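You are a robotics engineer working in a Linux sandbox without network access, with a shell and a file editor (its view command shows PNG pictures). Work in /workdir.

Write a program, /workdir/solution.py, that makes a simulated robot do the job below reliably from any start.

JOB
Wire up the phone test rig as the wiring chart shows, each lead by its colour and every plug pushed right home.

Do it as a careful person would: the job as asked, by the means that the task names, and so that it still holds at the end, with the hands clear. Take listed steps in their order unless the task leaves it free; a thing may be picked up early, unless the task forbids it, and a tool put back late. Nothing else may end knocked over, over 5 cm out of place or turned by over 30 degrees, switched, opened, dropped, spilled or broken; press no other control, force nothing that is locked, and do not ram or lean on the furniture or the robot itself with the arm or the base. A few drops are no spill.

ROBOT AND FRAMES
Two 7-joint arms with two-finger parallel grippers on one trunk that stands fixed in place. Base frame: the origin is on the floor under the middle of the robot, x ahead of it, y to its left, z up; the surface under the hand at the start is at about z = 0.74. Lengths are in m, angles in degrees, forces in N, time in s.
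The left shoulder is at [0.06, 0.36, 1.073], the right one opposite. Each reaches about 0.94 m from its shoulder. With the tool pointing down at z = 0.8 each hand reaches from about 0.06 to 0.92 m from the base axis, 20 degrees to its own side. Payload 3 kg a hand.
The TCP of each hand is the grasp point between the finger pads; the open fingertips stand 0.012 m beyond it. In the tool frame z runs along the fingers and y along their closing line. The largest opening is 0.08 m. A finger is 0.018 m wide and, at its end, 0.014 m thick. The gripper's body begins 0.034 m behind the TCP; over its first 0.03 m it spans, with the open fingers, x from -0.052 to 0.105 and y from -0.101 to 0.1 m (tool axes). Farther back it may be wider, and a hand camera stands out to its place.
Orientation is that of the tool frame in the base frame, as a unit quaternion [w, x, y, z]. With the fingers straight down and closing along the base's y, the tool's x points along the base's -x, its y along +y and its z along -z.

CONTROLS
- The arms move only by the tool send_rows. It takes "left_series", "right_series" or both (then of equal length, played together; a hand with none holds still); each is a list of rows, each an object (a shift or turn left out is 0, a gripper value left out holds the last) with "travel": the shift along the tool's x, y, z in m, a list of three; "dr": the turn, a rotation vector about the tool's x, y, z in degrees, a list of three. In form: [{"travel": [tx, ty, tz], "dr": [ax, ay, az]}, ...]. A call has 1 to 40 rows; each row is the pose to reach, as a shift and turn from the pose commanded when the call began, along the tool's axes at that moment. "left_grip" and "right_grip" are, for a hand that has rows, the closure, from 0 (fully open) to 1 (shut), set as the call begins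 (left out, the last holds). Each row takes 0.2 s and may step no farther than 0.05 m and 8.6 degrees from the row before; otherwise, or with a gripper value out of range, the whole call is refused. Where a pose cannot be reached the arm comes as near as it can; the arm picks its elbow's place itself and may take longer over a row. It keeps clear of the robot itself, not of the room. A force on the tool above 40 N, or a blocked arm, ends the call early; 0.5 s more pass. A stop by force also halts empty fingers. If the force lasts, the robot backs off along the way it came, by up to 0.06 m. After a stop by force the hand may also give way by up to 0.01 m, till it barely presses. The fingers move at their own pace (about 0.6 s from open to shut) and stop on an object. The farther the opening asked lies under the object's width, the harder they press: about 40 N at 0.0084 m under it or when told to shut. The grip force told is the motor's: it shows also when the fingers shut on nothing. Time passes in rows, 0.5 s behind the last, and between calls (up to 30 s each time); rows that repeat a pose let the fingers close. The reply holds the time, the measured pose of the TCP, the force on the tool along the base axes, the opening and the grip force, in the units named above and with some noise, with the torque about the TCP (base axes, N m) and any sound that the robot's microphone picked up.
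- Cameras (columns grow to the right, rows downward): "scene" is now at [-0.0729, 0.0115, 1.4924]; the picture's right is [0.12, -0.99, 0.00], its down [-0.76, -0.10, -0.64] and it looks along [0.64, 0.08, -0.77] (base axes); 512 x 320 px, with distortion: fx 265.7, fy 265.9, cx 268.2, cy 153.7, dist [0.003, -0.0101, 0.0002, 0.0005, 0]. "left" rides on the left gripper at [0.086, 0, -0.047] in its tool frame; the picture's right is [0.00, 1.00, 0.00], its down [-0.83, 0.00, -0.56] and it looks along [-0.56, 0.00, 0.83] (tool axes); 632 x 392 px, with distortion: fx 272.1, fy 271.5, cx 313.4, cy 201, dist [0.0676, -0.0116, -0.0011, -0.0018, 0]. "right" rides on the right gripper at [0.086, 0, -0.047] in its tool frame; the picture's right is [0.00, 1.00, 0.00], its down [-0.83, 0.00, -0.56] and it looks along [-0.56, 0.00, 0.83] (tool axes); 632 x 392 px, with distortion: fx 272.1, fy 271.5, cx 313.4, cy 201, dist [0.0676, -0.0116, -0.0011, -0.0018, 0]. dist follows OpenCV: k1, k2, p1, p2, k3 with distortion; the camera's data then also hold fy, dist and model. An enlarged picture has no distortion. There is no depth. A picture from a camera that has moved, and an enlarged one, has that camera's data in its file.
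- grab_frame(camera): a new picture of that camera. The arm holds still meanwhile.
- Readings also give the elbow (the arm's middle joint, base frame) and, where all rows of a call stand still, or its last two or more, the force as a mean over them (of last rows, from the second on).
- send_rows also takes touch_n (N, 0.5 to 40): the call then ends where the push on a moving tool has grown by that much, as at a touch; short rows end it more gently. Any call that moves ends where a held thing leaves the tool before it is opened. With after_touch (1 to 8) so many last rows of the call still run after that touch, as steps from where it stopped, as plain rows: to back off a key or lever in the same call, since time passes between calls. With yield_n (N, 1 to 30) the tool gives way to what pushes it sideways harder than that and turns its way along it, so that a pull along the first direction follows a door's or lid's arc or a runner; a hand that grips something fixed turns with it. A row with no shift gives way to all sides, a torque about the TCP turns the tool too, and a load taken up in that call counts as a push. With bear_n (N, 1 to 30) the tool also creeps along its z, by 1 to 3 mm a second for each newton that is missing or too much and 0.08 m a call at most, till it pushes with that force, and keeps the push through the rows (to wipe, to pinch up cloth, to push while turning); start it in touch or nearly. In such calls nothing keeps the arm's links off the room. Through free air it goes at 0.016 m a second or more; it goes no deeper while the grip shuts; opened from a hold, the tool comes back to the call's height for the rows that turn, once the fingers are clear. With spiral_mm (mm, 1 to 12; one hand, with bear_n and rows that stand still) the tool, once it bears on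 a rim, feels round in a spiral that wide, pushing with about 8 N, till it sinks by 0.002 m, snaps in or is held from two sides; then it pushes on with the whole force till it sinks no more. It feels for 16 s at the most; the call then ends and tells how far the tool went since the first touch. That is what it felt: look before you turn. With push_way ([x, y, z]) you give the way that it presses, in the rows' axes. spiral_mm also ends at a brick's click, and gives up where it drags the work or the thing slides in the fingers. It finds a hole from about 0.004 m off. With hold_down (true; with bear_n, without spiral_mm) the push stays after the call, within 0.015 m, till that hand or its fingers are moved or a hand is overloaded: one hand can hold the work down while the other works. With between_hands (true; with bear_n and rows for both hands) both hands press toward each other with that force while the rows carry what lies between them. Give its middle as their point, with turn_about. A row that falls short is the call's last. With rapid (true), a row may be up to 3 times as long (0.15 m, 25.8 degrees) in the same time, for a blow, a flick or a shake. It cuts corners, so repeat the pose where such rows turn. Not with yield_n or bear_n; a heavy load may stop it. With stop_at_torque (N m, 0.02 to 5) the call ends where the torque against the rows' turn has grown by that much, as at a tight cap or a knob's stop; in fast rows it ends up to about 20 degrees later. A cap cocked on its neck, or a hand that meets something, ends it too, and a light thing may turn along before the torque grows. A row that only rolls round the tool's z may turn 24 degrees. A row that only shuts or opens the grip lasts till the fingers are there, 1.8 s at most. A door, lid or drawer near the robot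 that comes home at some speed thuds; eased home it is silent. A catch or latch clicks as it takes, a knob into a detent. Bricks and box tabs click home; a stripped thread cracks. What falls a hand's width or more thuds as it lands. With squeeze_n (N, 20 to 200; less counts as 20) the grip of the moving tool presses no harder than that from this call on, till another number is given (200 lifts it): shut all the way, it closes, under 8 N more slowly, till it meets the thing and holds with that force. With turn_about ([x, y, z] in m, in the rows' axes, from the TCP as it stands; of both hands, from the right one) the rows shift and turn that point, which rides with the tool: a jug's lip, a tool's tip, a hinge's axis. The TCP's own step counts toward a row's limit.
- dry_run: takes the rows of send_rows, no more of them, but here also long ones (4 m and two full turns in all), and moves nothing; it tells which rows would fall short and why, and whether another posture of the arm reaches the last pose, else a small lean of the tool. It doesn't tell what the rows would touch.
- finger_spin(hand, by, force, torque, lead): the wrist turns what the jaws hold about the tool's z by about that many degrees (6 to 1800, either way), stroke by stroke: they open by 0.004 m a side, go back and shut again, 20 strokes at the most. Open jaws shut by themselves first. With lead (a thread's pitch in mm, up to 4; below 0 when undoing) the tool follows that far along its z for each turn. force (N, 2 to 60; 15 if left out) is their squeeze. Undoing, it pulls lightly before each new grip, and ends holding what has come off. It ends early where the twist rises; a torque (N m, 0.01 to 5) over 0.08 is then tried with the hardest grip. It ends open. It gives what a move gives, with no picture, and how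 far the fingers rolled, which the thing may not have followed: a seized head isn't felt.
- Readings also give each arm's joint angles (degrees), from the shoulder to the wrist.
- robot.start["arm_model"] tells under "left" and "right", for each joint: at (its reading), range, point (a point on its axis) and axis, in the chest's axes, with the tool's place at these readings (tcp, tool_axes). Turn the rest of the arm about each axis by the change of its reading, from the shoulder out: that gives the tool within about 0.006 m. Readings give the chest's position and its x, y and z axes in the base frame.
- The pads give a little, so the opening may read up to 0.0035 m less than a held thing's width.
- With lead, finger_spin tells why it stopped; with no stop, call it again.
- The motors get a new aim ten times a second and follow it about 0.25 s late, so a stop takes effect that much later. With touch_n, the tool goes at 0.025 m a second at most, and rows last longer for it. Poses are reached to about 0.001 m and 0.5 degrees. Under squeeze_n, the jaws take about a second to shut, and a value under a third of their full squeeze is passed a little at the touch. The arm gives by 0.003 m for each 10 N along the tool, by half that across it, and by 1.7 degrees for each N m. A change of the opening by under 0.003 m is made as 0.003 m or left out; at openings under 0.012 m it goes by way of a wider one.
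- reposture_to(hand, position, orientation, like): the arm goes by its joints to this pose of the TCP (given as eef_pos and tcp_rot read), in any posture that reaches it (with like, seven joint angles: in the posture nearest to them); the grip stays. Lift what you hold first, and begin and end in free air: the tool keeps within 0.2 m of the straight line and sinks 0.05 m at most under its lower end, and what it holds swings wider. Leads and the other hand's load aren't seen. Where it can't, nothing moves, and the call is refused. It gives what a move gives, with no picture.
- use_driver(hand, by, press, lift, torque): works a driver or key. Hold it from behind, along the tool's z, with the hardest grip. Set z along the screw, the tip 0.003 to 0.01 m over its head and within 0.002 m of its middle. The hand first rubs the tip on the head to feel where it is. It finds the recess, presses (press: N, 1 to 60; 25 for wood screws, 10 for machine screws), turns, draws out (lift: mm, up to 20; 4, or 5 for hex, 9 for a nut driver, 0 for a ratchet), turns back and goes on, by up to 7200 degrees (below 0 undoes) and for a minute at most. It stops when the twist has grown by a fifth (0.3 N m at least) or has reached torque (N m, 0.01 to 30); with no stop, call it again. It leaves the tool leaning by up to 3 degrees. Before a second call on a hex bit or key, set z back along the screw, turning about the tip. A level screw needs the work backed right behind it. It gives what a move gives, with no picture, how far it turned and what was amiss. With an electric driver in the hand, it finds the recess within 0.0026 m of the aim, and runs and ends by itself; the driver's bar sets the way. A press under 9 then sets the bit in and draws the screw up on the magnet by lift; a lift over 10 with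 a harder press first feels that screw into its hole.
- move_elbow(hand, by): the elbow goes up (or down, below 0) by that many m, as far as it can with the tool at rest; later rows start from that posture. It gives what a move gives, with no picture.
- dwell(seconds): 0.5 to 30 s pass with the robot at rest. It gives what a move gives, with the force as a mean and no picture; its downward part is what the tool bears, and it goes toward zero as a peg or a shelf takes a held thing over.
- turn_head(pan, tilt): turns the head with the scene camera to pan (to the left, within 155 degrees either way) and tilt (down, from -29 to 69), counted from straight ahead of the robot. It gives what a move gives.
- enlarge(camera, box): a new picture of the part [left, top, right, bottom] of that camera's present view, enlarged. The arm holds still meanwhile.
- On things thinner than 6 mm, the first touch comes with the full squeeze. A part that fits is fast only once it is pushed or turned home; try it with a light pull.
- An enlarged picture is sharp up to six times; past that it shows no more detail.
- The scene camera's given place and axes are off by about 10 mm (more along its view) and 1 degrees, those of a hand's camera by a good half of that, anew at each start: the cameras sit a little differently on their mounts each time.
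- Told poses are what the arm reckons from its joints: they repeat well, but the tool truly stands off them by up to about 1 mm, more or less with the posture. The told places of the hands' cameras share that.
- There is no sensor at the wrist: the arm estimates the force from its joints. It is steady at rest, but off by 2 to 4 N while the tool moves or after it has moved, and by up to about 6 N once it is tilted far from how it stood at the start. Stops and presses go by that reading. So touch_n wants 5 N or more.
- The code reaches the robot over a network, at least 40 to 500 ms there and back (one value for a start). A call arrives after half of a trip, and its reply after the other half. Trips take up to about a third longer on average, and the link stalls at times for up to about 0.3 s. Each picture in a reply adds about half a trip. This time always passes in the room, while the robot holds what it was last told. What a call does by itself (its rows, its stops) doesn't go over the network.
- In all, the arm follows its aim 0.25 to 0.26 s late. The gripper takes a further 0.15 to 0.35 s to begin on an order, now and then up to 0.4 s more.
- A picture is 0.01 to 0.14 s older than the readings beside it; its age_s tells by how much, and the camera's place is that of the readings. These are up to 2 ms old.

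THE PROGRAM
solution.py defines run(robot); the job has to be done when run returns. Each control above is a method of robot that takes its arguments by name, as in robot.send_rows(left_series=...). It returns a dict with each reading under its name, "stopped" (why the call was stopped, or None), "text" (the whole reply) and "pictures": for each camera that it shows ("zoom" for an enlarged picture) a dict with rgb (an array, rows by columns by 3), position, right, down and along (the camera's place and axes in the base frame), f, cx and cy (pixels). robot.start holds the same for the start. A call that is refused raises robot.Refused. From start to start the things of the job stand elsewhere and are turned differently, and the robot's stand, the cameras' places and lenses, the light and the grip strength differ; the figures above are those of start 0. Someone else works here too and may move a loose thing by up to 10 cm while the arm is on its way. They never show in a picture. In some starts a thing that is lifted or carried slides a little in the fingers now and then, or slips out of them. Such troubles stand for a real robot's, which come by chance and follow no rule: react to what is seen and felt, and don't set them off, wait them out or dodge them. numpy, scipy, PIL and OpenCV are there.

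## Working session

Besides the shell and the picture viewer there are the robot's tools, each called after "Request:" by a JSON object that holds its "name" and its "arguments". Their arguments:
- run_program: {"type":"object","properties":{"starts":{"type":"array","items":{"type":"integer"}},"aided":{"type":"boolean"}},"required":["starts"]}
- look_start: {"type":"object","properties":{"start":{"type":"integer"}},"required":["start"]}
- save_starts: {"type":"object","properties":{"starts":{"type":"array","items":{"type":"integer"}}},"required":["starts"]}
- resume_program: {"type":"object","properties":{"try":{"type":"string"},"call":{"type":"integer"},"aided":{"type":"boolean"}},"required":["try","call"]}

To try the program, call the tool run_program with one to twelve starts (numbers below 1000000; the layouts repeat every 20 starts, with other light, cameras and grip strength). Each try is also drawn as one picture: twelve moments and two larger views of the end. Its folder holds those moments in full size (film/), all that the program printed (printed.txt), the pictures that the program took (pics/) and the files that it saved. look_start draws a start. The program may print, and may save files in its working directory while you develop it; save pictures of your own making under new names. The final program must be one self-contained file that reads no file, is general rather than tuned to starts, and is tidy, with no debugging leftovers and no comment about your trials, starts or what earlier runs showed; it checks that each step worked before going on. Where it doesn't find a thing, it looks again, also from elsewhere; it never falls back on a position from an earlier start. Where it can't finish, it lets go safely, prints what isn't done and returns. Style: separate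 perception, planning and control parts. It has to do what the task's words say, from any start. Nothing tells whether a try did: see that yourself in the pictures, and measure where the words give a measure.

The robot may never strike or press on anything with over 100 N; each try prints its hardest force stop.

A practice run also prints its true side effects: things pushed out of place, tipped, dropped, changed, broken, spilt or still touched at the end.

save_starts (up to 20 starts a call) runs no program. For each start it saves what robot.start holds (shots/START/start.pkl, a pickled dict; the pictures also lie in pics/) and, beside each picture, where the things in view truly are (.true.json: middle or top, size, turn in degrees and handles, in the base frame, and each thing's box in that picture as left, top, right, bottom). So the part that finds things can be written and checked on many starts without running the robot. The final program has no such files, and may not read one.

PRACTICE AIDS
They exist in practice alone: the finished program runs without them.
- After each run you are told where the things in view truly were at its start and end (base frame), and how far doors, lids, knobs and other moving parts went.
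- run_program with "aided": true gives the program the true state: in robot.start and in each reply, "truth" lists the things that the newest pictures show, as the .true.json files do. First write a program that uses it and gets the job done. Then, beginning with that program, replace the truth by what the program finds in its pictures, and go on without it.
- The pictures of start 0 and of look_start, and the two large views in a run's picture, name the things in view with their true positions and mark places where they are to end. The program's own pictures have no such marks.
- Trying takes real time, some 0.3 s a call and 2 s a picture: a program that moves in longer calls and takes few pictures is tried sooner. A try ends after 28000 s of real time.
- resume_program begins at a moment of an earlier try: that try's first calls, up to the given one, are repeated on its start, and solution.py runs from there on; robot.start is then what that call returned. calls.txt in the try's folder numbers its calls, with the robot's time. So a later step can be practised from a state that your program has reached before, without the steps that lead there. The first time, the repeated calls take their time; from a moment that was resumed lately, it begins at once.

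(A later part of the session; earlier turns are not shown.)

```bash
cd /workdir && ls && wc -l src/* && cat mk.sh && cat src/20_rig.py
```

```text
S.py
__pycache__
an.py
body1.py
dev.py
devlib.py
devwrap.py
e6.py
e7.py
e8.py
ed.py
exp1.py
exp2.py
exp3.py
exp4.py
exp5.py
exp6.py
fin.py
force.py
hv.py
kin.py
lay.py
lg.sh
mk.sh
mkres.py
mkres2.py
mont.py
p2.py
pics
ps.py
pv.py
res.py
runs
shots
show.py
sock.py
solution.py
src
start0
sv.py
t1.py
t10.py
t11.py
t12.py
t13.py
t14.py
t15.py
t16.py
t17.py
t18.py
t19.py
t2.py
t20.py
t21.py
t22.py
t23.py
t24.py
t25.py
t26.py
t27.py
t28.py
t29.py
t3.py
t30.py
t31.py
t32.py
t33.py
t34.py
t35.py
t36.py
t37.py
t38.py
t39.py
t4.py
t40.py
t41.py
t42.py
t43.py
t44.py
t45.py
t46.py
t47.py
t48.py
t49.py
t5.py
t50.py
t51.py
t52.py
t53.py
t54.py
t55.py
t56.py
t57.py
t58.py
t59.py
t6.py
t60.py
t61.py
t62.py
t63.py
t64.py
t65.py
t66.py
t67.py
t68.py
t69.py
t7.py
t70.py
t8.py
t9.py
tidy.py
tmp
    73 src/00_head.py
   131 src/10_geometry.py
   138 src/20_rig.py
    61 src/25_chart.py
   387 src/30_leads.py
    74 src/35_posture.py
   454 src/40_plan.py
   678 src/50_control.py
  1996 total
#!/bin/bash
# dev build: ./mk.sh [extra.py] ; final build: ./mk.sh final
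cd /workdir
if [ "$1" = final ]; then cat src/*.py | grep -v '^ *DEBUG(' > solution.py; else cat src/*.py $1 devwrap.py > solution.py; fi
python3 -m py_compile solution.py && wc -l solution.py


# ======================================================================
# Perception: the rig and its sockets
# ======================================================================

def find_meter(view):
    """Rough middle of the meter's socket row from its orange lid, or None."""
    step = 0.002
    points = grid(np.array([0.70, 0.0, TABLE_Z + METER_HEIGHT]), -step * EX, -step * EY, 150, 300)
    hsv = cv2.cvtColor(view.sample(points), cv2.COLOR_RGB2HSV)
    orange = (hsv[..., 0] > 6) & (hsv[..., 0] < 19) & (hsv[..., 1] > 170) & (hsv[..., 2] > 80)
    mask = (orange & view.shows(points)).astype(np.uint8)
    for operation in (cv2.MORPH_CLOSE, cv2.MORPH_OPEN):
        mask = cv2.morphologyEx(mask, operation, np.ones((7, 7)))
    count, labels, stats, _ = cv2.connectedComponentsWithStats(mask)
    for k in sorted(range(1, count), key=lambda k: -stats[k, 4]):
        if 0.14 < stats[k, 2] * step < 0.21 and 0.06 < stats[k, 3] * step < 0.13:
            lid = points[labels == k]
            middle = (lid.min(0) + lid.max(0)) / 2
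            return np.array([middle[0] - 0.045, middle[1], TABLE_Z + SOCKET_HEIGHT])
    return None


def line_strength(rgb, step):
    """Stands out where a thin, light grey line is drawn on a dark or coloured face."""
    grey = np.log(rgb.min(2).astype(np.float32) + 25)
    return cv2.GaussianBlur(grey, (0, 0), 0.0002 / step) - cv2.GaussianBlur(grey, (0, 0), 0.0009 / step)


def socket_template(kind, step, blur):
    shapes = SOCKET_OUTLINES[kind]
    rows, columns = (int((shapes[-1][k] + 0.0015) / step) for k in (-1, 0))
    z, y = np.mgrid[-rows:rows + 1, -columns:columns + 1] * step
    drawn = np.zeros(z.shape, np.float32)
    for shape in shapes:
        off = np.hypot(y, z) - shape[0] if len(shape) == 1 else np.maximum(abs(y) - shape[0], abs(z) - shape[1])
        drawn += np.exp(-0.5 * (off / blur) ** 2)
    return drawn - cv2.GaussianBlur(drawn, (0, 0), 0.0009 / step, borderType=cv2.BORDER_CONSTANT)


def best_match(scores):
    """Row and column of the highest score, from the middle and to part of a pixel, and that score."""
    i, j = np.unravel_index(np.argmax(scores), scores.shape)
    if not (0 < i < scores.shape[0] - 1 and 0 < j < scores.shape[1] - 1):
        return 0.0, 0.0, 0.0

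    def vertex(a, b, c):
        return 0.5 * (a - c) / (a - 2 * b + c - 1e-9)

    return (i + vertex(*scores[i - 1:i + 2, j]) - scores.shape[0] // 2,
            j + vertex(*scores[i, j - 1:j + 2]) - scores.shape[1] // 2, float(scores[i, j]))


def socket_scores(view, place, kind, reach, step, blur):
    """How well the socket's outline matches at each shift within `reach` of `place`."""
    template = socket_template(kind, step, blur)
    extra = int(reach / step)
    points = grid(place, -step * EZ, -step * EY, template.shape[0] // 2 + extra, template.shape[1] // 2 + extra)
    lines = line_strength(view.sample(points), step) * view.shows(points)
    scores = cv2.matchTemplate(lines.astype(np.float32) + 1e-4 * np.cos(np.arange(lines.shape[1], dtype=np.float32)),
                               template, cv2.TM_CCOEFF_NORMED)
    return np.nan_to_num(scores)


def find_socket(view, place, kind, reach=0.0025, whole=True):
    """Where the socket shows on the face through `place`, whole or at least in part, or None."""
    step = 0.00015
    i, j, score = best_match(socket_scores(view, place, kind, reach, step, 0.0004))
    found = place - step * (i * EZ + j * EY)
    if not whole:
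        DEBUG("socket", score=score, shift=(found - place) * 1000)
        return found if score > 0.35 else None
    wide, high = SOCKET_OUTLINES[kind][-1][0], SOCKET_OUTLINES[kind][-1][-1]
    corners = grid(found, (high + 0.001) * EZ, (wide + 0.001) * EY, 1, 1)
    return found if score > 0.55 and view.shows(corners).all() else None


def find_socket_row(view, middle, reach):
    """Where the middle of the meter's socket row seems to be in this view, or None."""
    step, best, found = 0.0004, 2.0, None
    for dx in np.arange(-reach, reach, 0.003):
        total = 0.0
        for socket in SOCKETS:
            place = middle + [dx, socket.offset, 0]
            if view.shows(place, -30):
                scores = socket_scores(view, place, socket.kind, reach, step, 0.0006)
                total = total + cv2.GaussianBlur(cv2.dilate(np.maximum(scores, 0), np.ones((5, 5))), (0, 0), 1.0)
        if np.ndim(total):
            i, j, score = best_match(total)
            if score > best:
                best, found = score, middle + [dx, -j * step, -i * step]
    return found


def adjust_bundle(pictures, sightings, places):
    """Camera mount and place of the row of sockets that agree best with the sightings (picture, socket, pixel)."""
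    which, socket, pixels = (np.array(column) for column in zip(*sightings))

    def unpack(v):
        return v[:6], places + v[6:9] + np.cross(v[9:], places - places.mean(0))

    def misfit(v):
        mount, moved = unpack(v)
        seen = np.array([View(p, mount).project(moved) for p in pictures])[which, socket]
        return np.r_[(seen - pixels).ravel() / 0.3, v[:3] / 0.008, v[3:6] / 0.015, v[9:] / [0.002, 0.002, 0.005]]

    start = least_squares(misfit, np.zeros(12), x_scale=0.001, max_nfev=10).x
    fit = least_squares(misfit, start, loss="cauchy", f_scale=2.0, x_scale=0.001, max_nfev=20)
    errors = np.linalg.norm(fit.fun[:pixels.size].reshape(-1, 2), axis=1) * 0.3
    return (*unpack(fit.x), errors)


def calibrate(pictures, middle):
    """From one hand's pictures of the sockets: its camera's mount and the sockets' places, or None."""
    offsets = np.array([[0, socket.offset, 0] for socket in SOCKETS])
    guesses, reach = [], 0.05
    for picture in pictures:
        row = find_socket_row(View(picture), middle, reach)
        guesses.append(None if row is None else row + offsets)
        if row is not None:
            middle, reach = row, 0.024
    mount, places = None, middle + offsets
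    for _ in range(2):
        sightings = []
        for n, (picture, guess) in enumerate(zip(pictures, guesses)):
            view = View(picture, mount)
            for k, socket in enumerate(SOCKETS):
                if guess is not None and view.shows(guess[k]):
                    found = find_socket(view, guess[k], socket.kind)
                    if found is not None:
                        sightings.append((n, k, view.project(found)))
        if len({s[0] for s in sightings}) < 4:
            return None
        mount, places, errors = adjust_bundle(pictures, sightings, places.mean(0) + offsets - offsets.mean(0))
        guesses = [places] * len(pictures)
    DEBUG("cal", mount=mount, n=len(errors), med=np.median(errors), worst=errors.max(), ends=places[[0, 5, 11]].ravel())
    return (mount, places) if (errors < 1.0).sum() >= 16 and np.median(errors) < 0.6 else None
```

```bash
cd /workdir && cat src/50_control.py
```

```text
# ======================================================================
# Control: one arm
# ======================================================================

class Mishap(Exception):
    """A step didn't work; the job goes on from a new look."""


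class Arm:
    """Moves one hand to poses in the room, and takes its camera's pictures."""

    def __init__(self, robot, side):
        self.robot, self.side, self.reading = robot, side, robot.start
        self.kinematics = Kinematics(robot.start, side)
        self.aim = self.pose
        self.mount = self.sockets = None
        self.sounds = []

    @property
    def pose(self):
        w, x, y, z = self.reading[self.side + "_tcp_rot"]
        return Pose(np.array(self.reading[self.side + "_eef_pos"]), Rotation.from_quat([x, y, z, w]).as_matrix())

    @property
    def joints(self):
        return np.array(self.reading[self.side + "_joint angles"])

    @property
    def force(self):
        return np.array(self.reading[self.side + "_contact_force"])

    @property
    def opening(self):
        return self.reading[self.side + "_finger_gap"]

    def play(self, poses, opening=None, **options):
        """Sends the poses as rows; returns why the arm was stopped, if it was."""
        for first in range(0, len(poses), 40):
            part = poses[first:first + 40]
            call = {self.side + "_series": [{"travel": self.aim.local(pose.position).tolist(),
                                             "dr": self.aim.turn_to(pose).tolist()} for pose in part]}
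            if opening is not None:
                call[self.side + "_grip"] = float(np.clip(1 - opening / 0.08, 0, 1))
            try:
                self.reading = self.robot.send_rows(**call, **options)
            except self.robot.Refused as refusal:
                return str(refusal)
            self.aim = part[-1]
            self.sounds += [sound for sound in ("pop", "snap") if sound in str(self.reading.get("heard"))]
            if self.reading["stopped"]:
                self.aim = self.pose
                return self.reading["stopped"]
        return None

    def follow(self, path, opening=None, near=0.0, **options):
        """Goes along the path, and checks that the hand got to its end, or that `near` to it where it was stopped."""
        stopped = self.play(path, opening, **options)
        off = np.linalg.norm(self.pose.position - path[-1].position)
        if off > (near if stopped else 0.012) or np.linalg.norm(self.pose.turn_to(path[-1])) > 4:
            DEBUG("short", at=self.pose.position, goal=path[-1].position, turn=self.pose.turn_to(path[-1]), joints=self.joints, f=self.force)
            raise Mishap(f"the {self.side} hand {'was stopped' if stopped else 'fell short'}")

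    def move(self, *goals, opening=None, step=0.045, rest=1):
        self.follow(self.aim.path_to(goals, step) + rest * [goals[-1]], opening)

    def carry(self, *goals, near=0.0):
        """Moves slowly, and stops where a cable holds the hand back."""
        self.follow(self.aim.path_to(goals, 0.02, 6.0) + [goals[-1]], near=near, touch_n=12)

    def lower(self, goal, opening=None):
        """Comes down on the goal, the last of the way slowly. A cable under the fingers may hold them up a little."""
        high, low = (at_height(goal, min(goal.position[2] + above, self.aim.position[2])) for above in (0.016, 0.002))
        path = self.aim.path_to([high], 0.02) + high.path_to([low], 0.004) + low.path_to([goal], 0.0008)
        self.follow(path + [goal], opening, 0.008, touch_n=12)
        if self.pose.position[2] > goal.position[2] + 0.0015:
            self.move(self.pose)

    def climb(self):
        """Rises out of the cables' reach. Where one has caught on a finger, goes its way till it slips off."""
        for _ in range(8):
            if self.aim.position[2] > FREE_Z - 0.02:
                return
            idle, low = self.force, at_height(self.aim, max(self.aim.position[2], TABLE_Z + 0.13))
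            if not self.play(self.aim.path_to([low, at_height(Pose(low.position, attitude()), FREE_Z)], 0.02, 6.0), touch_n=12):
                return
            pull = unit((self.force - idle) * [1, 1, 0])
            DEBUG("hooked", at=self.pose.position, f=self.force - idle)
            slack = at_height(self.aim, max(self.aim.position[2] - 0.05, TABLE_Z + 0.125))
            self.play(self.aim.path_to([slack, slack.shifted(0.05 * pull)], 0.02), 0.05, touch_n=12)
        raise Mishap(f"a cable holds the {self.side} hand")

    def settle(self):
        """With nothing pressing on the hand, takes its measured pose for the commanded one where the two have parted."""
        if np.linalg.norm(self.pose.position - self.aim.position) > 0.001 or np.linalg.norm(self.pose.turn_to(self.aim)) > 0.5:
            self.aim = self.pose

    def set_fingers(self, opening):
        self.play(3 * [self.aim], opening)

    def take_posture(self, joints):
        """High above the table, swings the arm to these joint angles."""
        if abs(joints - self.joints).max() < 3:
            return
        goal = self.kinematics.forward(joints)[0]
        x, y, z, w = Rotation.from_matrix(goal.rotation).as_quat()
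        try:
            self.reading = self.robot.reposture_to(hand=self.side, position=goal.position.tolist(),
                                                   orientation=[w, x, y, z], like=joints.tolist())
        except self.robot.Refused as refusal:
            print(f"The {self.side} arm keeps its posture: {refusal}")
        self.aim = self.pose

    def posture_for(self, goals):
        return self.kinematics.best_posture(self.joints, goals)

    def reaches(self, goal):
        joints, _ = self.kinematics.follow(self.joints, self.pose.path_to([goal]))
        return self.kinematics.follow(joints, [goal])[1] > 10

    def look(self, point=None, zoom=1.0):
        """A view from the hand's camera, enlarged round the point if there is one."""
        if point is None:
            return View(self.robot.grab_frame(camera=self.side)["pictures"][self.side], self.mount)
        right, down, along = (self.pose.rotation @ CAMERA_AXES).T
        told = {**self.robot.start["pictures"][self.side],
                "position": self.pose.place(CAMERA_PLACE), "right": right, "down": down, "along": along}
        box = View(told, self.mount).box_round(point, zoom)
        return View(self.robot.enlarge(camera=self.side, box=box)["pictures"]["zoom"], self.mount)

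    def fingers(self, margin):
        return [self.pose.place(box_points(*box)) for box in finger_boxes(self.opening, margin)]


# ======================================================================
# Control: one plug
# ======================================================================

# Where to feel for the socket's mouth, to the left of and above the aim.
PROBES = 0.001 * np.array([[0, 0, 0], [0, 0, 1.4], [0, 0, -1.4], [0, 1.2, 0], [0, -1.2, 0], [0, 0, 2.8]])


class Handling:
    """Takes one end of a lead with one hand, and plugs it in or moves it aside."""

    def __init__(self, arm, k, colour, devices, obstacles, neighbours):
        self.arm, self.socket, self.place, self.colour = arm, SOCKETS[k], arm.sockets[k], colour
        self.kind, self.shape = self.socket.kind, SHAPES[self.socket.kind]
        self.devices, self.obstacles = devices, obstacles
        self.room = min([abs(other.offset - self.socket.offset) - SHAPES[other.kind].width / 2 for other in neighbours] + [1.0])
        self.idle_force, self.earlier_sounds = arm.force, len(arm.sounds)
        # Only a long tip holds its plug in the socket before it has passed the catch.
        self.sticks = self.shape.tip > CATCH + 0.003

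    def loose_fit(self, play):
        """The opening that leaves the plug in its socket this much play, as far as its neighbours allow."""
        return float(np.clip(2 * (self.room - 0.015), self.shape.width + 0.0025, self.shape.width + play))

    def route(self, goal, lowest=0.0, opening=0.0):
        return self.obstacles.route(self.arm.aim, goal, max(self.arm.opening, opening), lowest)

    def hover_over(self, pose, opening):
        self.arm.move(*self.route(pose.shifted(HOVER * EZ), pose.position[2] + 2 * HOVER, opening), opening=opening)
        self.arm.settle()

    def aim_anew(self, plug, grasp):
        """The plug as the hand's camera shows it now, and the grasp moved along where it shows clearly."""
        seen = refit_plug(self.arm.look(middle_of(plug), 3), plug)
        shift, ahead = middle_of(seen) - middle_of(plug), heading(plug.yaw)
        DEBUG("hover", d=shift * 1000, yaw=seen.yaw - plug.yaw, q=seen.score)
        if seen.score < 0.5:
            return plug._replace(score=seen.score), grasp
        # A plug that lies a little high seems to lie further ahead.
        shift -= np.clip(0.7 * shift @ ahead, -0.003, 0.003) * ahead
        return plug._replace(front=plug.front + shift, score=seen.score), grasp._replace(pose=grasp.pose.shifted(shift))

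    def sweep_in(self, grasp):
        """Slides the shut fingers in just above the plug and opens them there, which pushes hanging cables aside."""
        above = grasp.pose.shifted((self.shape.height + 0.0025) * EZ)
        self.arm.move(at_height(above, self.arm.aim.position[2]).shifted(grasp.entry), rest=0)
        self.arm.lower(above.shifted(grasp.entry))
        self.arm.carry(at_height(above, self.arm.aim.position[2]))
        self.arm.set_fingers(grasp.opening)

    def take(self, plug, grasp):
        """Grasps the lead, if it still lies there. Returns the grasp as it was made."""
        arm, by_body, sweeps = self.arm, grasp.width > CABLE_WIDTH, grasp.entry is not None
        self.hover_over(grasp.pose, 0.0 if sweeps else grasp.opening)
        if by_body:
            plug, grasp = self.aim_anew(plug, grasp)
            if plug.score < 0.35:
                raise Mishap(f"the {self.colour} plug is no longer where it was")
        if sweeps:
            self.sweep_in(grasp)
            if by_body:
                plug, grasp = self.aim_anew(plug, grasp)
        arm.lower(grasp.pose, grasp.opening)
        arm.set_fingers(0.0)
        miss = arm.pose.position - grasp.pose.position
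        DEBUG("gripped", gap=arm.opening, force=arm.force, err=miss * 1000)
        least, most = (grasp.width - 0.0028, grasp.width + 0.0005) if by_body else (0.0005, 0.012)
        if not least < arm.opening < most:
            arm.set_fingers(grasp.opening)
            raise Mishap(f"the fingers didn't close on the {self.colour} lead alone")
        return grasp._replace(pose=grasp.pose.shifted(miss), reach=grasp.reach - miss @ heading(grasp.yaw))

    def holds_plug(self):
        return self.arm.opening > self.shape.width - 0.0035

    def check_held(self):
        if not self.holds_plug():
            raise Mishap(f"the {self.colour} plug slipped out of the fingers")

    def lay_down(self, spot, opening):
        """Puts the lead down there, but not close to the rig."""
        spot = spot.shifted(min(self.place[0] - 0.06 - spot.position[0], 0) * EX)
        way = self.route(spot.shifted(0.025 * EZ), self.arm.aim.position[2])
        self.arm.carry(*way, spot.shifted(0.003 * EZ), near=0.012)
        self.arm.set_fingers(opening)

    def shift(self, plug, step):
        """Moves the lead aside along the step's way."""
        grasp = self.take(plug, step.grasp)
        try:
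            self.arm.carry(*lifting(grasp), *step.way, near=0.012)
        except Mishap:
            self.lay_down(grasp.pose, grasp.opening)
            raise
        self.arm.set_fingers(grasp.opening)

    def sight(self, hold, lowest):
        """Holds the plug a little under the socket's line, where one picture shows both. Returns both as seen."""
        arm, below = self.arm, 0.008 if hold.lean > 22 else 0.005
        arm.carry(*self.route(seated_pose(self.place, hold).shifted([-self.shape.tip - 0.018, 0, -below]), lowest))
        arm.settle()
        self.check_held()
        self.idle_force = arm.force
        view = arm.look(held_frame(arm.pose, hold).place([-0.012, 0, 0.001]), 3.5)
        hold = measure_hold(view, arm.pose, self.colour, self.kind, hold)
        if hold is None or not self.devices.lets_push(self.place, hold, self.kind, CATCH + 0.004):
            raise Mishap(f"the {self.colour} plug sits badly in the fingers")
        view.hide(*arm.fingers(0.0008), held_frame(arm.pose, hold).place(body_points(self.shape) * [1, 1.1, 1.1]))
        place = find_socket(view, self.place, self.kind, 0.003, whole=False)
        return self.place if place is None else place, hold

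    def snapped(self):
        return self.arm.sounds[self.earlier_sounds:][-1:] == ["snap"]

    def probe(self, seat):
        """Feeds the tip forward till it is held up. Returns how far from home that was."""
        arm, tip = self.arm, self.shape.tip
        arm.move(seat.shifted(-(tip + 0.003) * EX), step=0.005)
        self.check_held()
        DEBUG("early", push=self.idle_force[0] - arm.force[0])
        if self.idle_force[0] - arm.force[0] > 14:
            raise Mishap(f"the {self.colour} plug met the rig too early")
        arm.aim, self.idle_force = arm.pose, arm.force
        for short in np.r_[np.arange(tip - 0.004, 0.003, -0.003), 0.0015]:
            stopped = arm.play(arm.aim.path_to([seat.shifted(-short * EX)], 0.0015))
            out, push = seat.position[0] - arm.pose.position[0], self.idle_force[0] - arm.force[0]
            DEBUG("probe", at=(arm.pose.position - seat.position) * 1000, push=push, heard=arm.reading.get("heard"))
            if self.snapped() or stopped or (push > 7 and out > (tip + CATCH) / 2):
                break
        return 0.0 if self.snapped() else out

    def mouths(self, seat, probes):
        """Feels for the socket's mouth round the aim. Yields the seated pose whenever the tip may be in it."""
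        arm, tip, outs = self.arm, self.shape.tip, []
        arm.move(seat.shifted(-(tip + 0.008) * EX), step=0.006, rest=0)
        for offset in probes:
            outs.append(self.probe(seat.shifted(offset)))
            if outs[-1] < (tip + CATCH) / 2 or not self.sticks:
                yield seat.shifted(offset)
            arm.move(seat.shifted(offset - (tip + 0.003) * EX), step=0.004, rest=0)
        if self.sticks and min(outs) < np.median(outs) - 0.0012:
            seat = seat.shifted(probes[np.argmin(outs)])
            self.probe(seat)
            yield seat

    def press(self, seat, most, enough=lambda: False):
        """Pushes ever harder, up to that force or a little past the seat, and keeps the hand on the socket's line."""
        arm = self.arm
        for _ in range(10):
            miss, force = arm.pose.position - seat.position, arm.force - self.idle_force
            if enough() or -force[0] > most or miss[0] > 0.0025:
                return
            ahead = np.clip((most + 3 + force[0]) / 3000, 0.001, 0.0027)
            aside = np.clip(0.00015 * force[1:] - 0.6 * miss[1:] + [0, 0.1 * ahead], -0.0012, 0.0012)
< truncated lines 290-398 >
... self.plugged | set(self.protruding)

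    def fly(self, arm, goal, rest=1):
        """Goes to a pose high above the table, in another posture where the arm has wound itself up."""
        arm.climb()
        try:
            arm.move(goal, rest=rest)
        except Mishap:
            if arm.pose.position[2] < FREE_Z - 0.05:
                raise
            arm.take_posture(arm.kinematics.plain_posture(goal))
            arm.move(goal, rest=rest)
        arm.settle()

    def park(self, arm):
        self.fly(arm, Pose(np.array([0.40, 0.5 if arm.side == "left" else -0.5, 1.05]), attitude()), rest=0)

    def look_down(self, arm, point=None):
        """Puts the hand's camera above the point, or above its half of the table."""
        if point is None:
            aside, back = VIEWPOINTS[self.misses[arm.side] % len(VIEWPOINTS)]
            point = self.meter + [-0.13 - back, (0.196 if arm.side == "left" else -0.149) + aside, 0]
        place = np.array([min(point[0], self.meter[0] - 0.08), point[1], TABLE_Z + 0.33])
        poses = [camera_pose(place, attitude(0, lean)) for lean in (-25, -15, -5)]
        self.fly(arm, next(filter(arm.reaches, poses), poses[-1]), rest=2)

    # ---- getting to know the rig

    def study_scene(self):
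        """Finds the rig and reads the chart, with the head turned anew where that fails."""
        for look in ((), (0, 42), (15, 35), (-15, 35), (0, 30)):
            if look:
                self.robot.turn_head(pan=look[0], tilt=look[1])
            view = View(self.robot.grab_frame(camera="scene")["pictures"]["scene"])
            self.meter = find_meter(view)
            if self.meter is not None:
                box = view.box_round(chart_place(self.meter), 2.8)
                self.colours = read_chart(View(self.robot.enlarge(camera="scene", box=box)["pictures"]["zoom"]), self.meter)
                if self.colours:
                    self.mates = [next(n for n, other in enumerate(self.colours) if other == colour and n != k)
                                  for k, colour in enumerate(self.colours)]
                    return
        raise Mishap("the rig or its chart wasn't found")

    def calibrate(self, arm):
        """Looks at the sockets from five sides, which tells where they are and how the hand's camera sits."""
        pictures = []
        for offset in (0.155, 0.10, 0.2):
            middle = self.meter + (offset if arm.side == "left" else -offset) * EY
            poses = [looking_at(middle + above * EZ, attitude(yaw, lean), distance) for yaw, lean, distance, above in
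                     ((0, 0, 0.2, 0.01), (30, 15, 0.2, 0.01), (0, 32, 0.2, 0.03), (-30, 15, 0.2, 0.01), (0, 15, 0.25, 0.01))]
            self.look_down(arm)
            posture = arm.posture_for(poses)
            if posture is not None:
                arm.take_posture(posture)
            for pose in poses:
                if not arm.play(arm.aim.path_to([pose]) + 3 * [pose], opening=0.08):
                    pictures.append(arm.look(middle, 1.5).picture)
                arm.settle()
            found = calibrate(pictures, self.meter)
            if found:
                arm.mount, arm.sockets = found
                self.meter = arm.sockets.mean(0) - np.mean([socket.offset for socket in SOCKETS]) * EY
                return
        raise Mishap(f"the {arm.side} hand didn't find the sockets")

    # ---- looking at the leads

    def sockets_of(self, arm):
        return [k for k, socket in enumerate(SOCKETS) if socket.hand == arm.side]

    def plug_of(self, arm, k):
        """The plug for this socket, in it or loose, or None where it isn't known."""
        if k in self.in_sockets():
            return Plug(self.colours[k], SOCKETS[k].kind, arm.sockets[k], 0.0, 1.0)
        return self.loose.get(k)

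    def traced(self, arm, table, k):
        """The plug for this socket as found by following the cable from the lead's other plug, or None."""
        mate = self.plug_of(arm, self.mates[k])
        return mate and table.far_end(mate, SOCKETS[k].kind)

    def table_view(self, arm):
        plugs = [box_points(*plugged_box(arm.sockets[k], SOCKETS[k].kind, 0.002)) for k in self.in_sockets()]
        return arm.look().hide(*arm.fingers(0.002), *plugs)

    def planner(self, arm, table, second=None):
        plugged = [self.plug_of(arm, k) for k in self.in_sockets()]
        return Planner(table, self.devices(arm), self.obstacles(arm), arm.posture_for, plugged, self.tried, second)

    def check_seats(self, arm, sockets):
        """Looks which of these sockets have their plugs home, and which need another push. A fine gap gets two at most."""
        outs = {k: measure_seat(arm.look(arm.sockets[k] - 0.015 * EX, 5), self.colours[k], SOCKETS[k].kind, arm.sockets[k])
                for k in sockets}
        proud = {k for k in out_of_line(outs) if self.pushes[k] < 2}
        for k, out in outs.items():
            self.plugged.discard(k)
            self.protruding.pop(k, None)
            if out is not None and out < 0.0015 and k not in proud:
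                self.plugged.add(k)
                self.doubtful.discard(k)
            elif out is not None:
                self.protruding[k] = out

    def find_ends(self, arm, table, sockets, closeups):
        """The loose plugs for these sockets of one lead, each made sure of in an enlarged picture."""
        colour, kinds, finds = self.colours[sockets[0]], [SOCKETS[k].kind for k in sockets], []
        guesses = distinct([plug for kind in dict.fromkeys(kinds) for plug in table.find_plugs(colour, kind)])
        for guess in guesses[:len(sockets) + 2]:
            closeups.append(arm.look(middle_of(guess), 4))
            fits = {kind: fit_as(closeups[-1], guess, kind) for kind in set(kinds)}
            best = max(fits.values(), key=lambda plug: plug.score)
            DEBUG("plug", colour=colour, q={kind: round(fit.score, 2) for kind, fit in fits.items()}, at=best.front[:2], yaw=best.yaw, coarse=guess.score)
            if best.score > 0.55 and not any(overlaps(best, find[0]) for find in finds):
                finds.append([fits[kind] for kind in kinds])
            if len(finds) == len(sockets):
                break
        return {sockets[n]: plug for n, plug in match_ends(finds, arm.sockets[sockets])}

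    def note_order(self, arm, table):
        """Notes which plugs had better be taken before each of this hand's.

        These are the plugs in its lead's loop, those of a lead in the way, those of a lead that its cable would sweep
        along, and those for the sockets across which it would sweep that lead.
        """
        planner, ends = self.planner(arm, table), [self.plug_of(arm, n) for n in self.in_sockets() | set(self.loose)]
        self.too_early[self.sockets_of(arm)] = 0
        for k in set(self.sockets_of(arm)) & set(self.loose):
            plug, mate, place = self.loose[k], self.loose.get(self.mates[k]), arm.sockets[k]
            right, left = sorted((plug.front[1], place[1]))
            passed = {end.colour for end in ends if right < end.front[1] < left} - {plug.colour}
            swept, blockers = {colour for colour in passed if table.runs_under(plug, colour)}, planner.blockers(plug, place)
            for n, other in self.loose.items():
                self.too_early[k, n] = max(
                    1.0 * (other.colour != plug.colour and mate is not None and table.encloses([plug, mate], other)),
                    0.25 * (n != k and other.colour in blockers),
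                    4 * abs(place[1] - other.front[1]) * (other.colour in swept and right < other.front[1] < left),
                    4 * abs(place[1] - arm.sockets[n, 1]) * bool(swept and right < arm.sockets[n, 1] < left))

    def survey(self, arm):
        """Looks for the plugs of this hand's open sockets, and how they lie to each other."""
        self.look_down(arm)
        if any("pop" in other.sounds for other in self.arms.values()):
            self.doubtful |= self.plugged
        for other in self.arms.values():
            other.sounds.clear()
        self.check_seats(arm, [k for k in self.sockets_of(arm) if k in self.doubtful])
        view, closeups = self.table_view(arm), []
        table = TableMap(view, self.meter)
        if self.misses[arm.side] % len(VIEWPOINTS) == 0:
            self.bulky[arm.side] = [box for corners in table.bulky for box in printer_boxes(*corners)]
        wanted = [k for k in self.sockets_of(arm) if k not in self.in_sockets()]
        self.loose = {k: plug for k, plug in self.loose.items() if k not in self.sockets_of(arm)}
        for colour in dict.fromkeys(self.colours[k] for k in wanted):
            self.loose.update(self.find_ends(arm, table, [k for k in wanted if self.colours[k] == colour], closeups))
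        for k in wanted:
            plug = self.loose.get(k) or self.traced(arm, table, k)
            if plug:
                self.loose[k] = plug
        for k in self.in_sockets() & set(self.sockets_of(arm)):
            self.cables[k] = table.plugged_cable(self.plug_of(arm, k))[:, :2]
        self.note_order(arm, TableMap(view, self.meter, closeups))
        DEBUG("survey", side=arm.side, loose=sorted(self.loose), early=[(int(a), int(b), float(self.too_early[a, b])) for a, b in np.argwhere(self.too_early)], bulky=[np.round([low[0] - self.meter[0], low[1], high[1]], 3) for low, high in self.bulky[arm.side]])

    def map_round(self, arm, plug, aside=0.0):
        """A map of the table from above the plug, or from that far beside it, and the enlarged picture in it."""
        across = heading(plug.yaw + (90 if plug.yaw > 0 else -90))
        self.look_down(arm, middle_of(plug) + aside * across)
        closeup = arm.look(middle_of(plug) - 0.025 * heading(plug.yaw), 2.6)
        return TableMap(self.table_view(arm), self.meter, [closeup]), closeup

    def look_closely(self, arm, k):
        """The socket's plug, with a score of 0 where only its cable shows clearly, and a planner.

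        A lead that has been handled before may not lie flat, so it is also looked at from aside.
        """
        plug = self.loose.pop(k)
        second = self.map_round(arm, plug, 0.09)[0] if self.tries[k] > 1 else None
        table, closeup = self.map_round(arm, plug)
        seen = refit_plug(closeup, plug)
        DEBUG("close", d=(seen.front - plug.front) * 1000, yaw=seen.yaw - plug.yaw, q=seen.score, was=plug.score)
        if seen.score < (0.5 if plug.score else 0.65):
            seen = self.traced(arm, table, k) or plug._replace(score=0.0)
            if np.linalg.norm(seen.front - plug.front) > 0.04 or len(table.trace_cable(seen)) < 10:
                raise Mishap(f"the {plug.colour} plug is no longer where it was")
        return seen, self.planner(arm, table, second)

    # ---- the whole job

    def ranking(self, arm):
        """The open sockets, the one that is best served next first."""
        costs = order_costs(arm.sockets, self.mates, self.loose, self.plugged, self.cables, arm.side, self.too_early)
        costs += 0.3 * np.maximum(self.tries - 2, 0)
        costs += [-1.0 if k in self.protruding else 2.0 * (k not in self.loose) for k in range(len(SOCKETS))]
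        DEBUG("costs", c=costs)
        return [int(k) for k in np.argsort(costs) if k not in self.plugged]

    def serve(self, arm, k):
        """One step towards getting this socket its plug."""
        self.tries[k] += 1
        neighbours = [SOCKETS[n] for n in self.in_sockets() - {k}]
        handling = Handling(arm, k, self.colours[k], self.devices(arm), self.obstacles(arm, k), neighbours)
        if k in self.protruding:
            DEBUG("STEP", k=k, shift=None, again=1)
            self.pushes[k] += 1
            self.doubtful.add(k)
            home = handling.press_again(self.protruding.pop(k))
        elif k in self.loose:
            plug, planner = self.look_closely(arm, k)
            mate = self.mates[k]
            step = planner.next_step(plug, arm.sockets[k], self.plug_of(arm, mate), np.sign(k - mate))
            DEBUG("STEP", k=k, shift=step and step.way and step.way[-1].position, grasp=step and tuple(np.round([*step.grasp[1:6], step.grasp.cost], 3)), entry=step and step.grasp.entry, draw=step and np.linalg.norm(step.grasp.draw), bl=step and step.grasp.blockers, at=plug.front)
            if step is None:
                raise Mishap(f"the {self.colours[k]} lead can't be reached")
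            arm.take_posture(step.posture)
            self.tried.append(step)
            if step.way:
                handling.shift(plug, step)
                return
            self.doubtful.add(k)
            home = handling.plug_in(plug, step)
        else:
            self.misses[arm.side] += 1
            raise Mishap(f"the plug for the {SOCKETS[k].name} socket wasn't found")
        if home:
            self.plugged.add(k)
            self.doubtful.discard(k)
            self.misses[arm.side] = 0
        handling.rise()

    def let_go(self, arm):
        """After a mishap, stops pressing and lets go of what the fingers may hold."""
        arm.aim = arm.pose
        arm.set_fingers(max(arm.opening + 0.004, 0.016))

    def change_to(self, arm, side):
        if side != arm.side:
            self.park(arm)
        return self.arms[side]

    def run(self):
        for arm in self.arms.values():
            self.park(arm)
        self.study_scene()
        for side in ("right", "left"):
            arm = self.change_to(arm, side)
            self.calibrate(arm)
            self.survey(arm)
        for count in range(MOST_STEPS):
            try:
                if len(self.plugged) == len(SOCKETS):
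                    for side in sorted(self.arms, key=lambda side: side != arm.side):
                        arm = self.change_to(arm, side)
                        self.look_down(arm)
                        self.check_seats(arm, self.sockets_of(arm))
                    if len(self.plugged) == len(SOCKETS):
                        break
                if count:
                    self.survey(arm)
                wanted = self.ranking(arm)
                if wanted and SOCKETS[wanted[0]].hand != arm.side:
                    arm = self.change_to(arm, SOCKETS[wanted[0]].hand)
                    self.survey(arm)
                    wanted = [k for k in self.ranking(arm) if k in self.sockets_of(arm)]
                if wanted:
                    self.serve(arm, wanted[0])
            except Mishap as mishap:
                print(f"Going on from a new look: {mishap}.")
                DEBUG("MISHAP", what=str(mishap))
                self.let_go(arm)
        self.park(arm)


def run(robot):
    wiring = Wiring(robot)
    try:
        wiring.run()
    except Mishap as mishap:
        print(f"Stopped: {mishap}.")
    missing = [socket.name for k, socket in enumerate(SOCKETS) if k not in wiring.plugged]
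    print(f"Not plugged in: {', '.join(missing)}." if missing else "All twelve plugs are home.")
```

```bash
cd /workdir && sed -n 286,402p src/50_control.py; cat src/00_head.py
```

```text
            if enough() or -force[0] > most or miss[0] > 0.0025:
                return
            ahead = np.clip((most + 3 + force[0]) / 3000, 0.001, 0.0027)
            aside = np.clip(0.00015 * force[1:] - 0.6 * miss[1:] + [0, 0.1 * ahead], -0.0012, 0.0012)
            if arm.play(arm.aim.path_to([arm.aim.shifted([ahead, *aside])], 0.0015)):
                return
            DEBUG("push", at=(arm.pose.position - seat.position) * 1000, push=self.idle_force[0] - arm.force[0], f=arm.force - self.idle_force, heard=arm.reading.get("heard"))

    def push(self, seat, most):
        """Pushes till the plug snaps in, which it does just before its stop, and then the rest of the way."""
        self.press(seat, most, self.snapped)
        if self.snapped():
            past, friction = self.arm.pose.position[0] - seat.position[0], self.idle_force[0] - self.arm.force[0]
            self.press(seat.shifted(past * EX), np.clip(friction + 6, 18, 27))

    def insert(self, hold):
        """Gets the held plug into its socket, home or at least to the catch. Returns the socket's place as seen."""
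        for lowest, probes in ((CARRY_Z, PROBES[:1]), (0.0, PROBES)):
            place, hold = self.sight(hold, lowest)
            for seat in self.mouths(seated_pose(place, hold), probes):
                if self.devices.lets_push(place, hold, self.kind) or not self.sticks:
                    self.push(seat, 23 if self.sticks else 26)
                if self.snapped() or self.sticks:
                    return place
        raise Mishap(f"the {self.colour} plug didn't find the {self.socket.name} socket")

    def loosen(self):
        """Stops pushing and opens the fingers a little."""
        self.arm.play([self.arm.pose.shifted(0.001 * EX)])
        self.arm.set_fingers(self.loose_fit(0.007))

    def regrip(self, pose):
        """Grips the plug in its socket anew. One that sags is taken from lower down, and raised."""
        arm, opening = self.arm, self.arm.opening
        arm.move(pose, step=0.006, rest=2)
        self.idle_force = arm.force
        arm.set_fingers(0.0)
        if not self.holds_plug():
            arm.set_fingers(opening)
            arm.carry(pose.shifted(-0.008 * EZ), near=0.008)
            arm.set_fingers(0.0)
            arm.move(pose, step=0.003)
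        DEBUG("regrip", gap=arm.opening)
        self.check_held()

    def press_home(self, place, out):
        """With a new grip, which lets the plug right itself in its socket, pushes it home."""
        seat = seated_pose(place, self.devices.second_hold(place, self.kind))
        self.regrip(seat.shifted(-out * EX))
        self.push(seat, 30)
        self.loosen()
        return self.snapped()

    def plug_in(self, plug, step):
        """Takes the plug and pushes it into its socket. Returns whether it snapped in; the fingers are open then."""
        grasp = self.take(plug, step.grasp)
        hold = hold_for(self.kind, grasp.lean, grasp.reach, grasp.pose.position[2])
        try:
            self.arm.carry(*lifting(grasp))
            place = self.insert(hold)
        except Mishap:
            if self.holds_plug():
                arrived = np.linalg.norm(self.arm.pose.position - self.place) < 0.07
                self.lay_down(step.spot if arrived else grasp.pose, grasp.opening)
            raise
        self.loosen()
        return self.snapped() or self.press_home(place, CATCH) or self.press_home(place, CATCH / 2)

    def press_again(self, out):
        """Pushes home a plug that stands out of its socket by that much."""
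        pose = seated_pose(self.place - out * EX, self.devices.second_hold(self.place, self.kind))
        self.hover_over(pose, self.loose_fit(0.012))
        self.arm.carry(pose, near=0.002)
        return self.press_home(self.place, out)

    def rise(self):
        self.arm.move(self.arm.aim.shifted([-0.002, 0, 0.012]), self.arm.aim.shifted([-0.004, 0, 0.03]), step=0.012, rest=0)


# ======================================================================
# Control: the job
# ======================================================================

# Where to look down on the table from, one after the other while a plug isn't found: to the left, and back.
VIEWPOINTS = ((0.0, 0.0), (0.11, 0.05), (-0.11, 0.05), (0.0, 0.09))
MOST_STEPS = 48


class Wiring:
    """Knows the rig and what is plugged in, and leads the hands through the job."""

    def __init__(self, robot):
        self.robot = robot
        self.arms = {side: Arm(robot, side) for side in ("left", "right")}
        self.meter = self.colours = self.mates = None
        self.plugged, self.doubtful, self.tried = set(), set(), []
        self.too_early = np.zeros((len(SOCKETS), len(SOCKETS)))
        self.loose, self.cables, self.protruding, self.bulky = {}, {}, {}, {side: [] for side in self.arms}
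        self.tries, self.pushes = np.zeros((2, len(SOCKETS)), int)
        self.misses = dict.fromkeys(self.arms, 0)

    # ---- moving about

    def devices(self, arm):
        return Obstacles(device_boxes(arm.sockets))

    def obstacles(self, arm, but=None):
        plugs = [plugged_box(arm.sockets[k], SOCKETS[k].kind) for k in self.in_sockets() - {but}]
        return Obstacles(device_boxes(arm.sockets) + self.bulky["left"] + self.bulky["right"]
                         + [standing_box(low, high, high[2]) for low, high in plugs])

    def in_sockets(self):
        return self.plugged | set(self.protruding)

    def fly(self, arm, goal, rest=1):
        """Goes to a pose high above the table, in another posture where the arm has wound itself up."""
        arm.climb()
"""Wires up the phone test rig as its wiring chart shows.

The program reads the chart, calibrates each hand's camera on the rig's sockets, and then plugs in one
end of a lead after the other: find it, take it, measure it in the fingers, aim it, push it home.
"""
from collections import namedtuple

import cv2
import numpy as np
from scipy import ndimage
from scipy.optimize import least_squares, linear_sum_assignment
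from scipy.spatial.transform import Rotation

# ======================================================================
# The shapes of the things
# ======================================================================

TABLE_Z = 0.74
SOCKET_HEIGHT = 0.0355
METER_HEIGHT = 0.078

# The sockets from left to right, as on the chart; the offset is along the row from the meter's middle.
Socket = namedtuple("Socket", "name kind offset hand")
SOCKETS = [
    Socket("blue phone", "phone", 0.2982, "left"),
    Socket("supply USB", "usb", 0.2176, "left"),
    Socket("supply OUT+", "banana", 0.1658, "left"),
    Socket("supply OUT-", "banana", 0.124, "left"),
    Socket("meter IN+", "banana", 0.0603, "left"),
    Socket("meter IN-", "banana", 0.0223, "left"),
    Socket("meter USB A", "usb", -0.020, "right"),
    Socket("meter USB B", "usb", -0.060, "right"),
    Socket("red phone", "phone", -0.1488, "right"),
    Socket("red phone jack", "audio", -0.1756, "right"),
    Socket("speaker AUX", "audio", -0.2405, "right"),
    Socket("speaker DC", "power", -0.2825, "right"),
]

# The lines drawn round a socket: (radius,) or (half width, half height).
SOCKET_OUTLINES = {
    "phone": [(0.0053, 0.0023)],
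    "usb": [(0.0072, 0.00335)],
    "banana": [(0.0029,), (0.008,)],
    "audio": [(0.0025,)],
    "power": [(0.0035,)],
}

# The devices: right side and left side from the meter's middle, and height.
DEVICES = [(0.256, 0.338, 0.046), (0.098, 0.245, 0.099), (-0.085, 0.080, 0.080),
           (-0.190, -0.107, 0.045), (-0.304, -0.215, 0.106)]

# A plug's body, and the length of the metal tip before it. A plug's place is the middle of its body's front.
Shape = namedtuple("Shape", "length width height tip")
SHAPES = {
    "phone": Shape(0.0258, 0.0129, 0.008, 0.0067),
    "usb": Shape(0.0277, 0.0159, 0.009, 0.0092),
    "banana": Shape(0.030, 0.0108, 0.0108, 0.015),
    "audio": Shape(0.028, 0.0108, 0.0108, 0.014),
    "power": Shape(0.027, 0.0108, 0.0108, 0.0095),
}
BOOT_LENGTH = 0.009
CABLE_WIDTH, CABLE_LENGTH = 0.004, 0.35

# How far the body of a round plug sinks into its socket's face when it is home.
SUNK = {"banana": 0.0007, "audio": 0.0002, "power": 0.0003}

# The slope at which a cable comes down from its socket.
CABLE_DROOP = 0.2

# The leads' colours as log(red / green), log(blue / green); white and black have no tint.
TINTS = {"blue": (-0.34, 0.40), "red": (1.0, -0.08), "yellow": (0.2, -1.2), "green": (-0.7, -0.62)}
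COLOURS = [*TINTS, "white", "black"]
MAT_TINT = (-0.03, 0.05)
```

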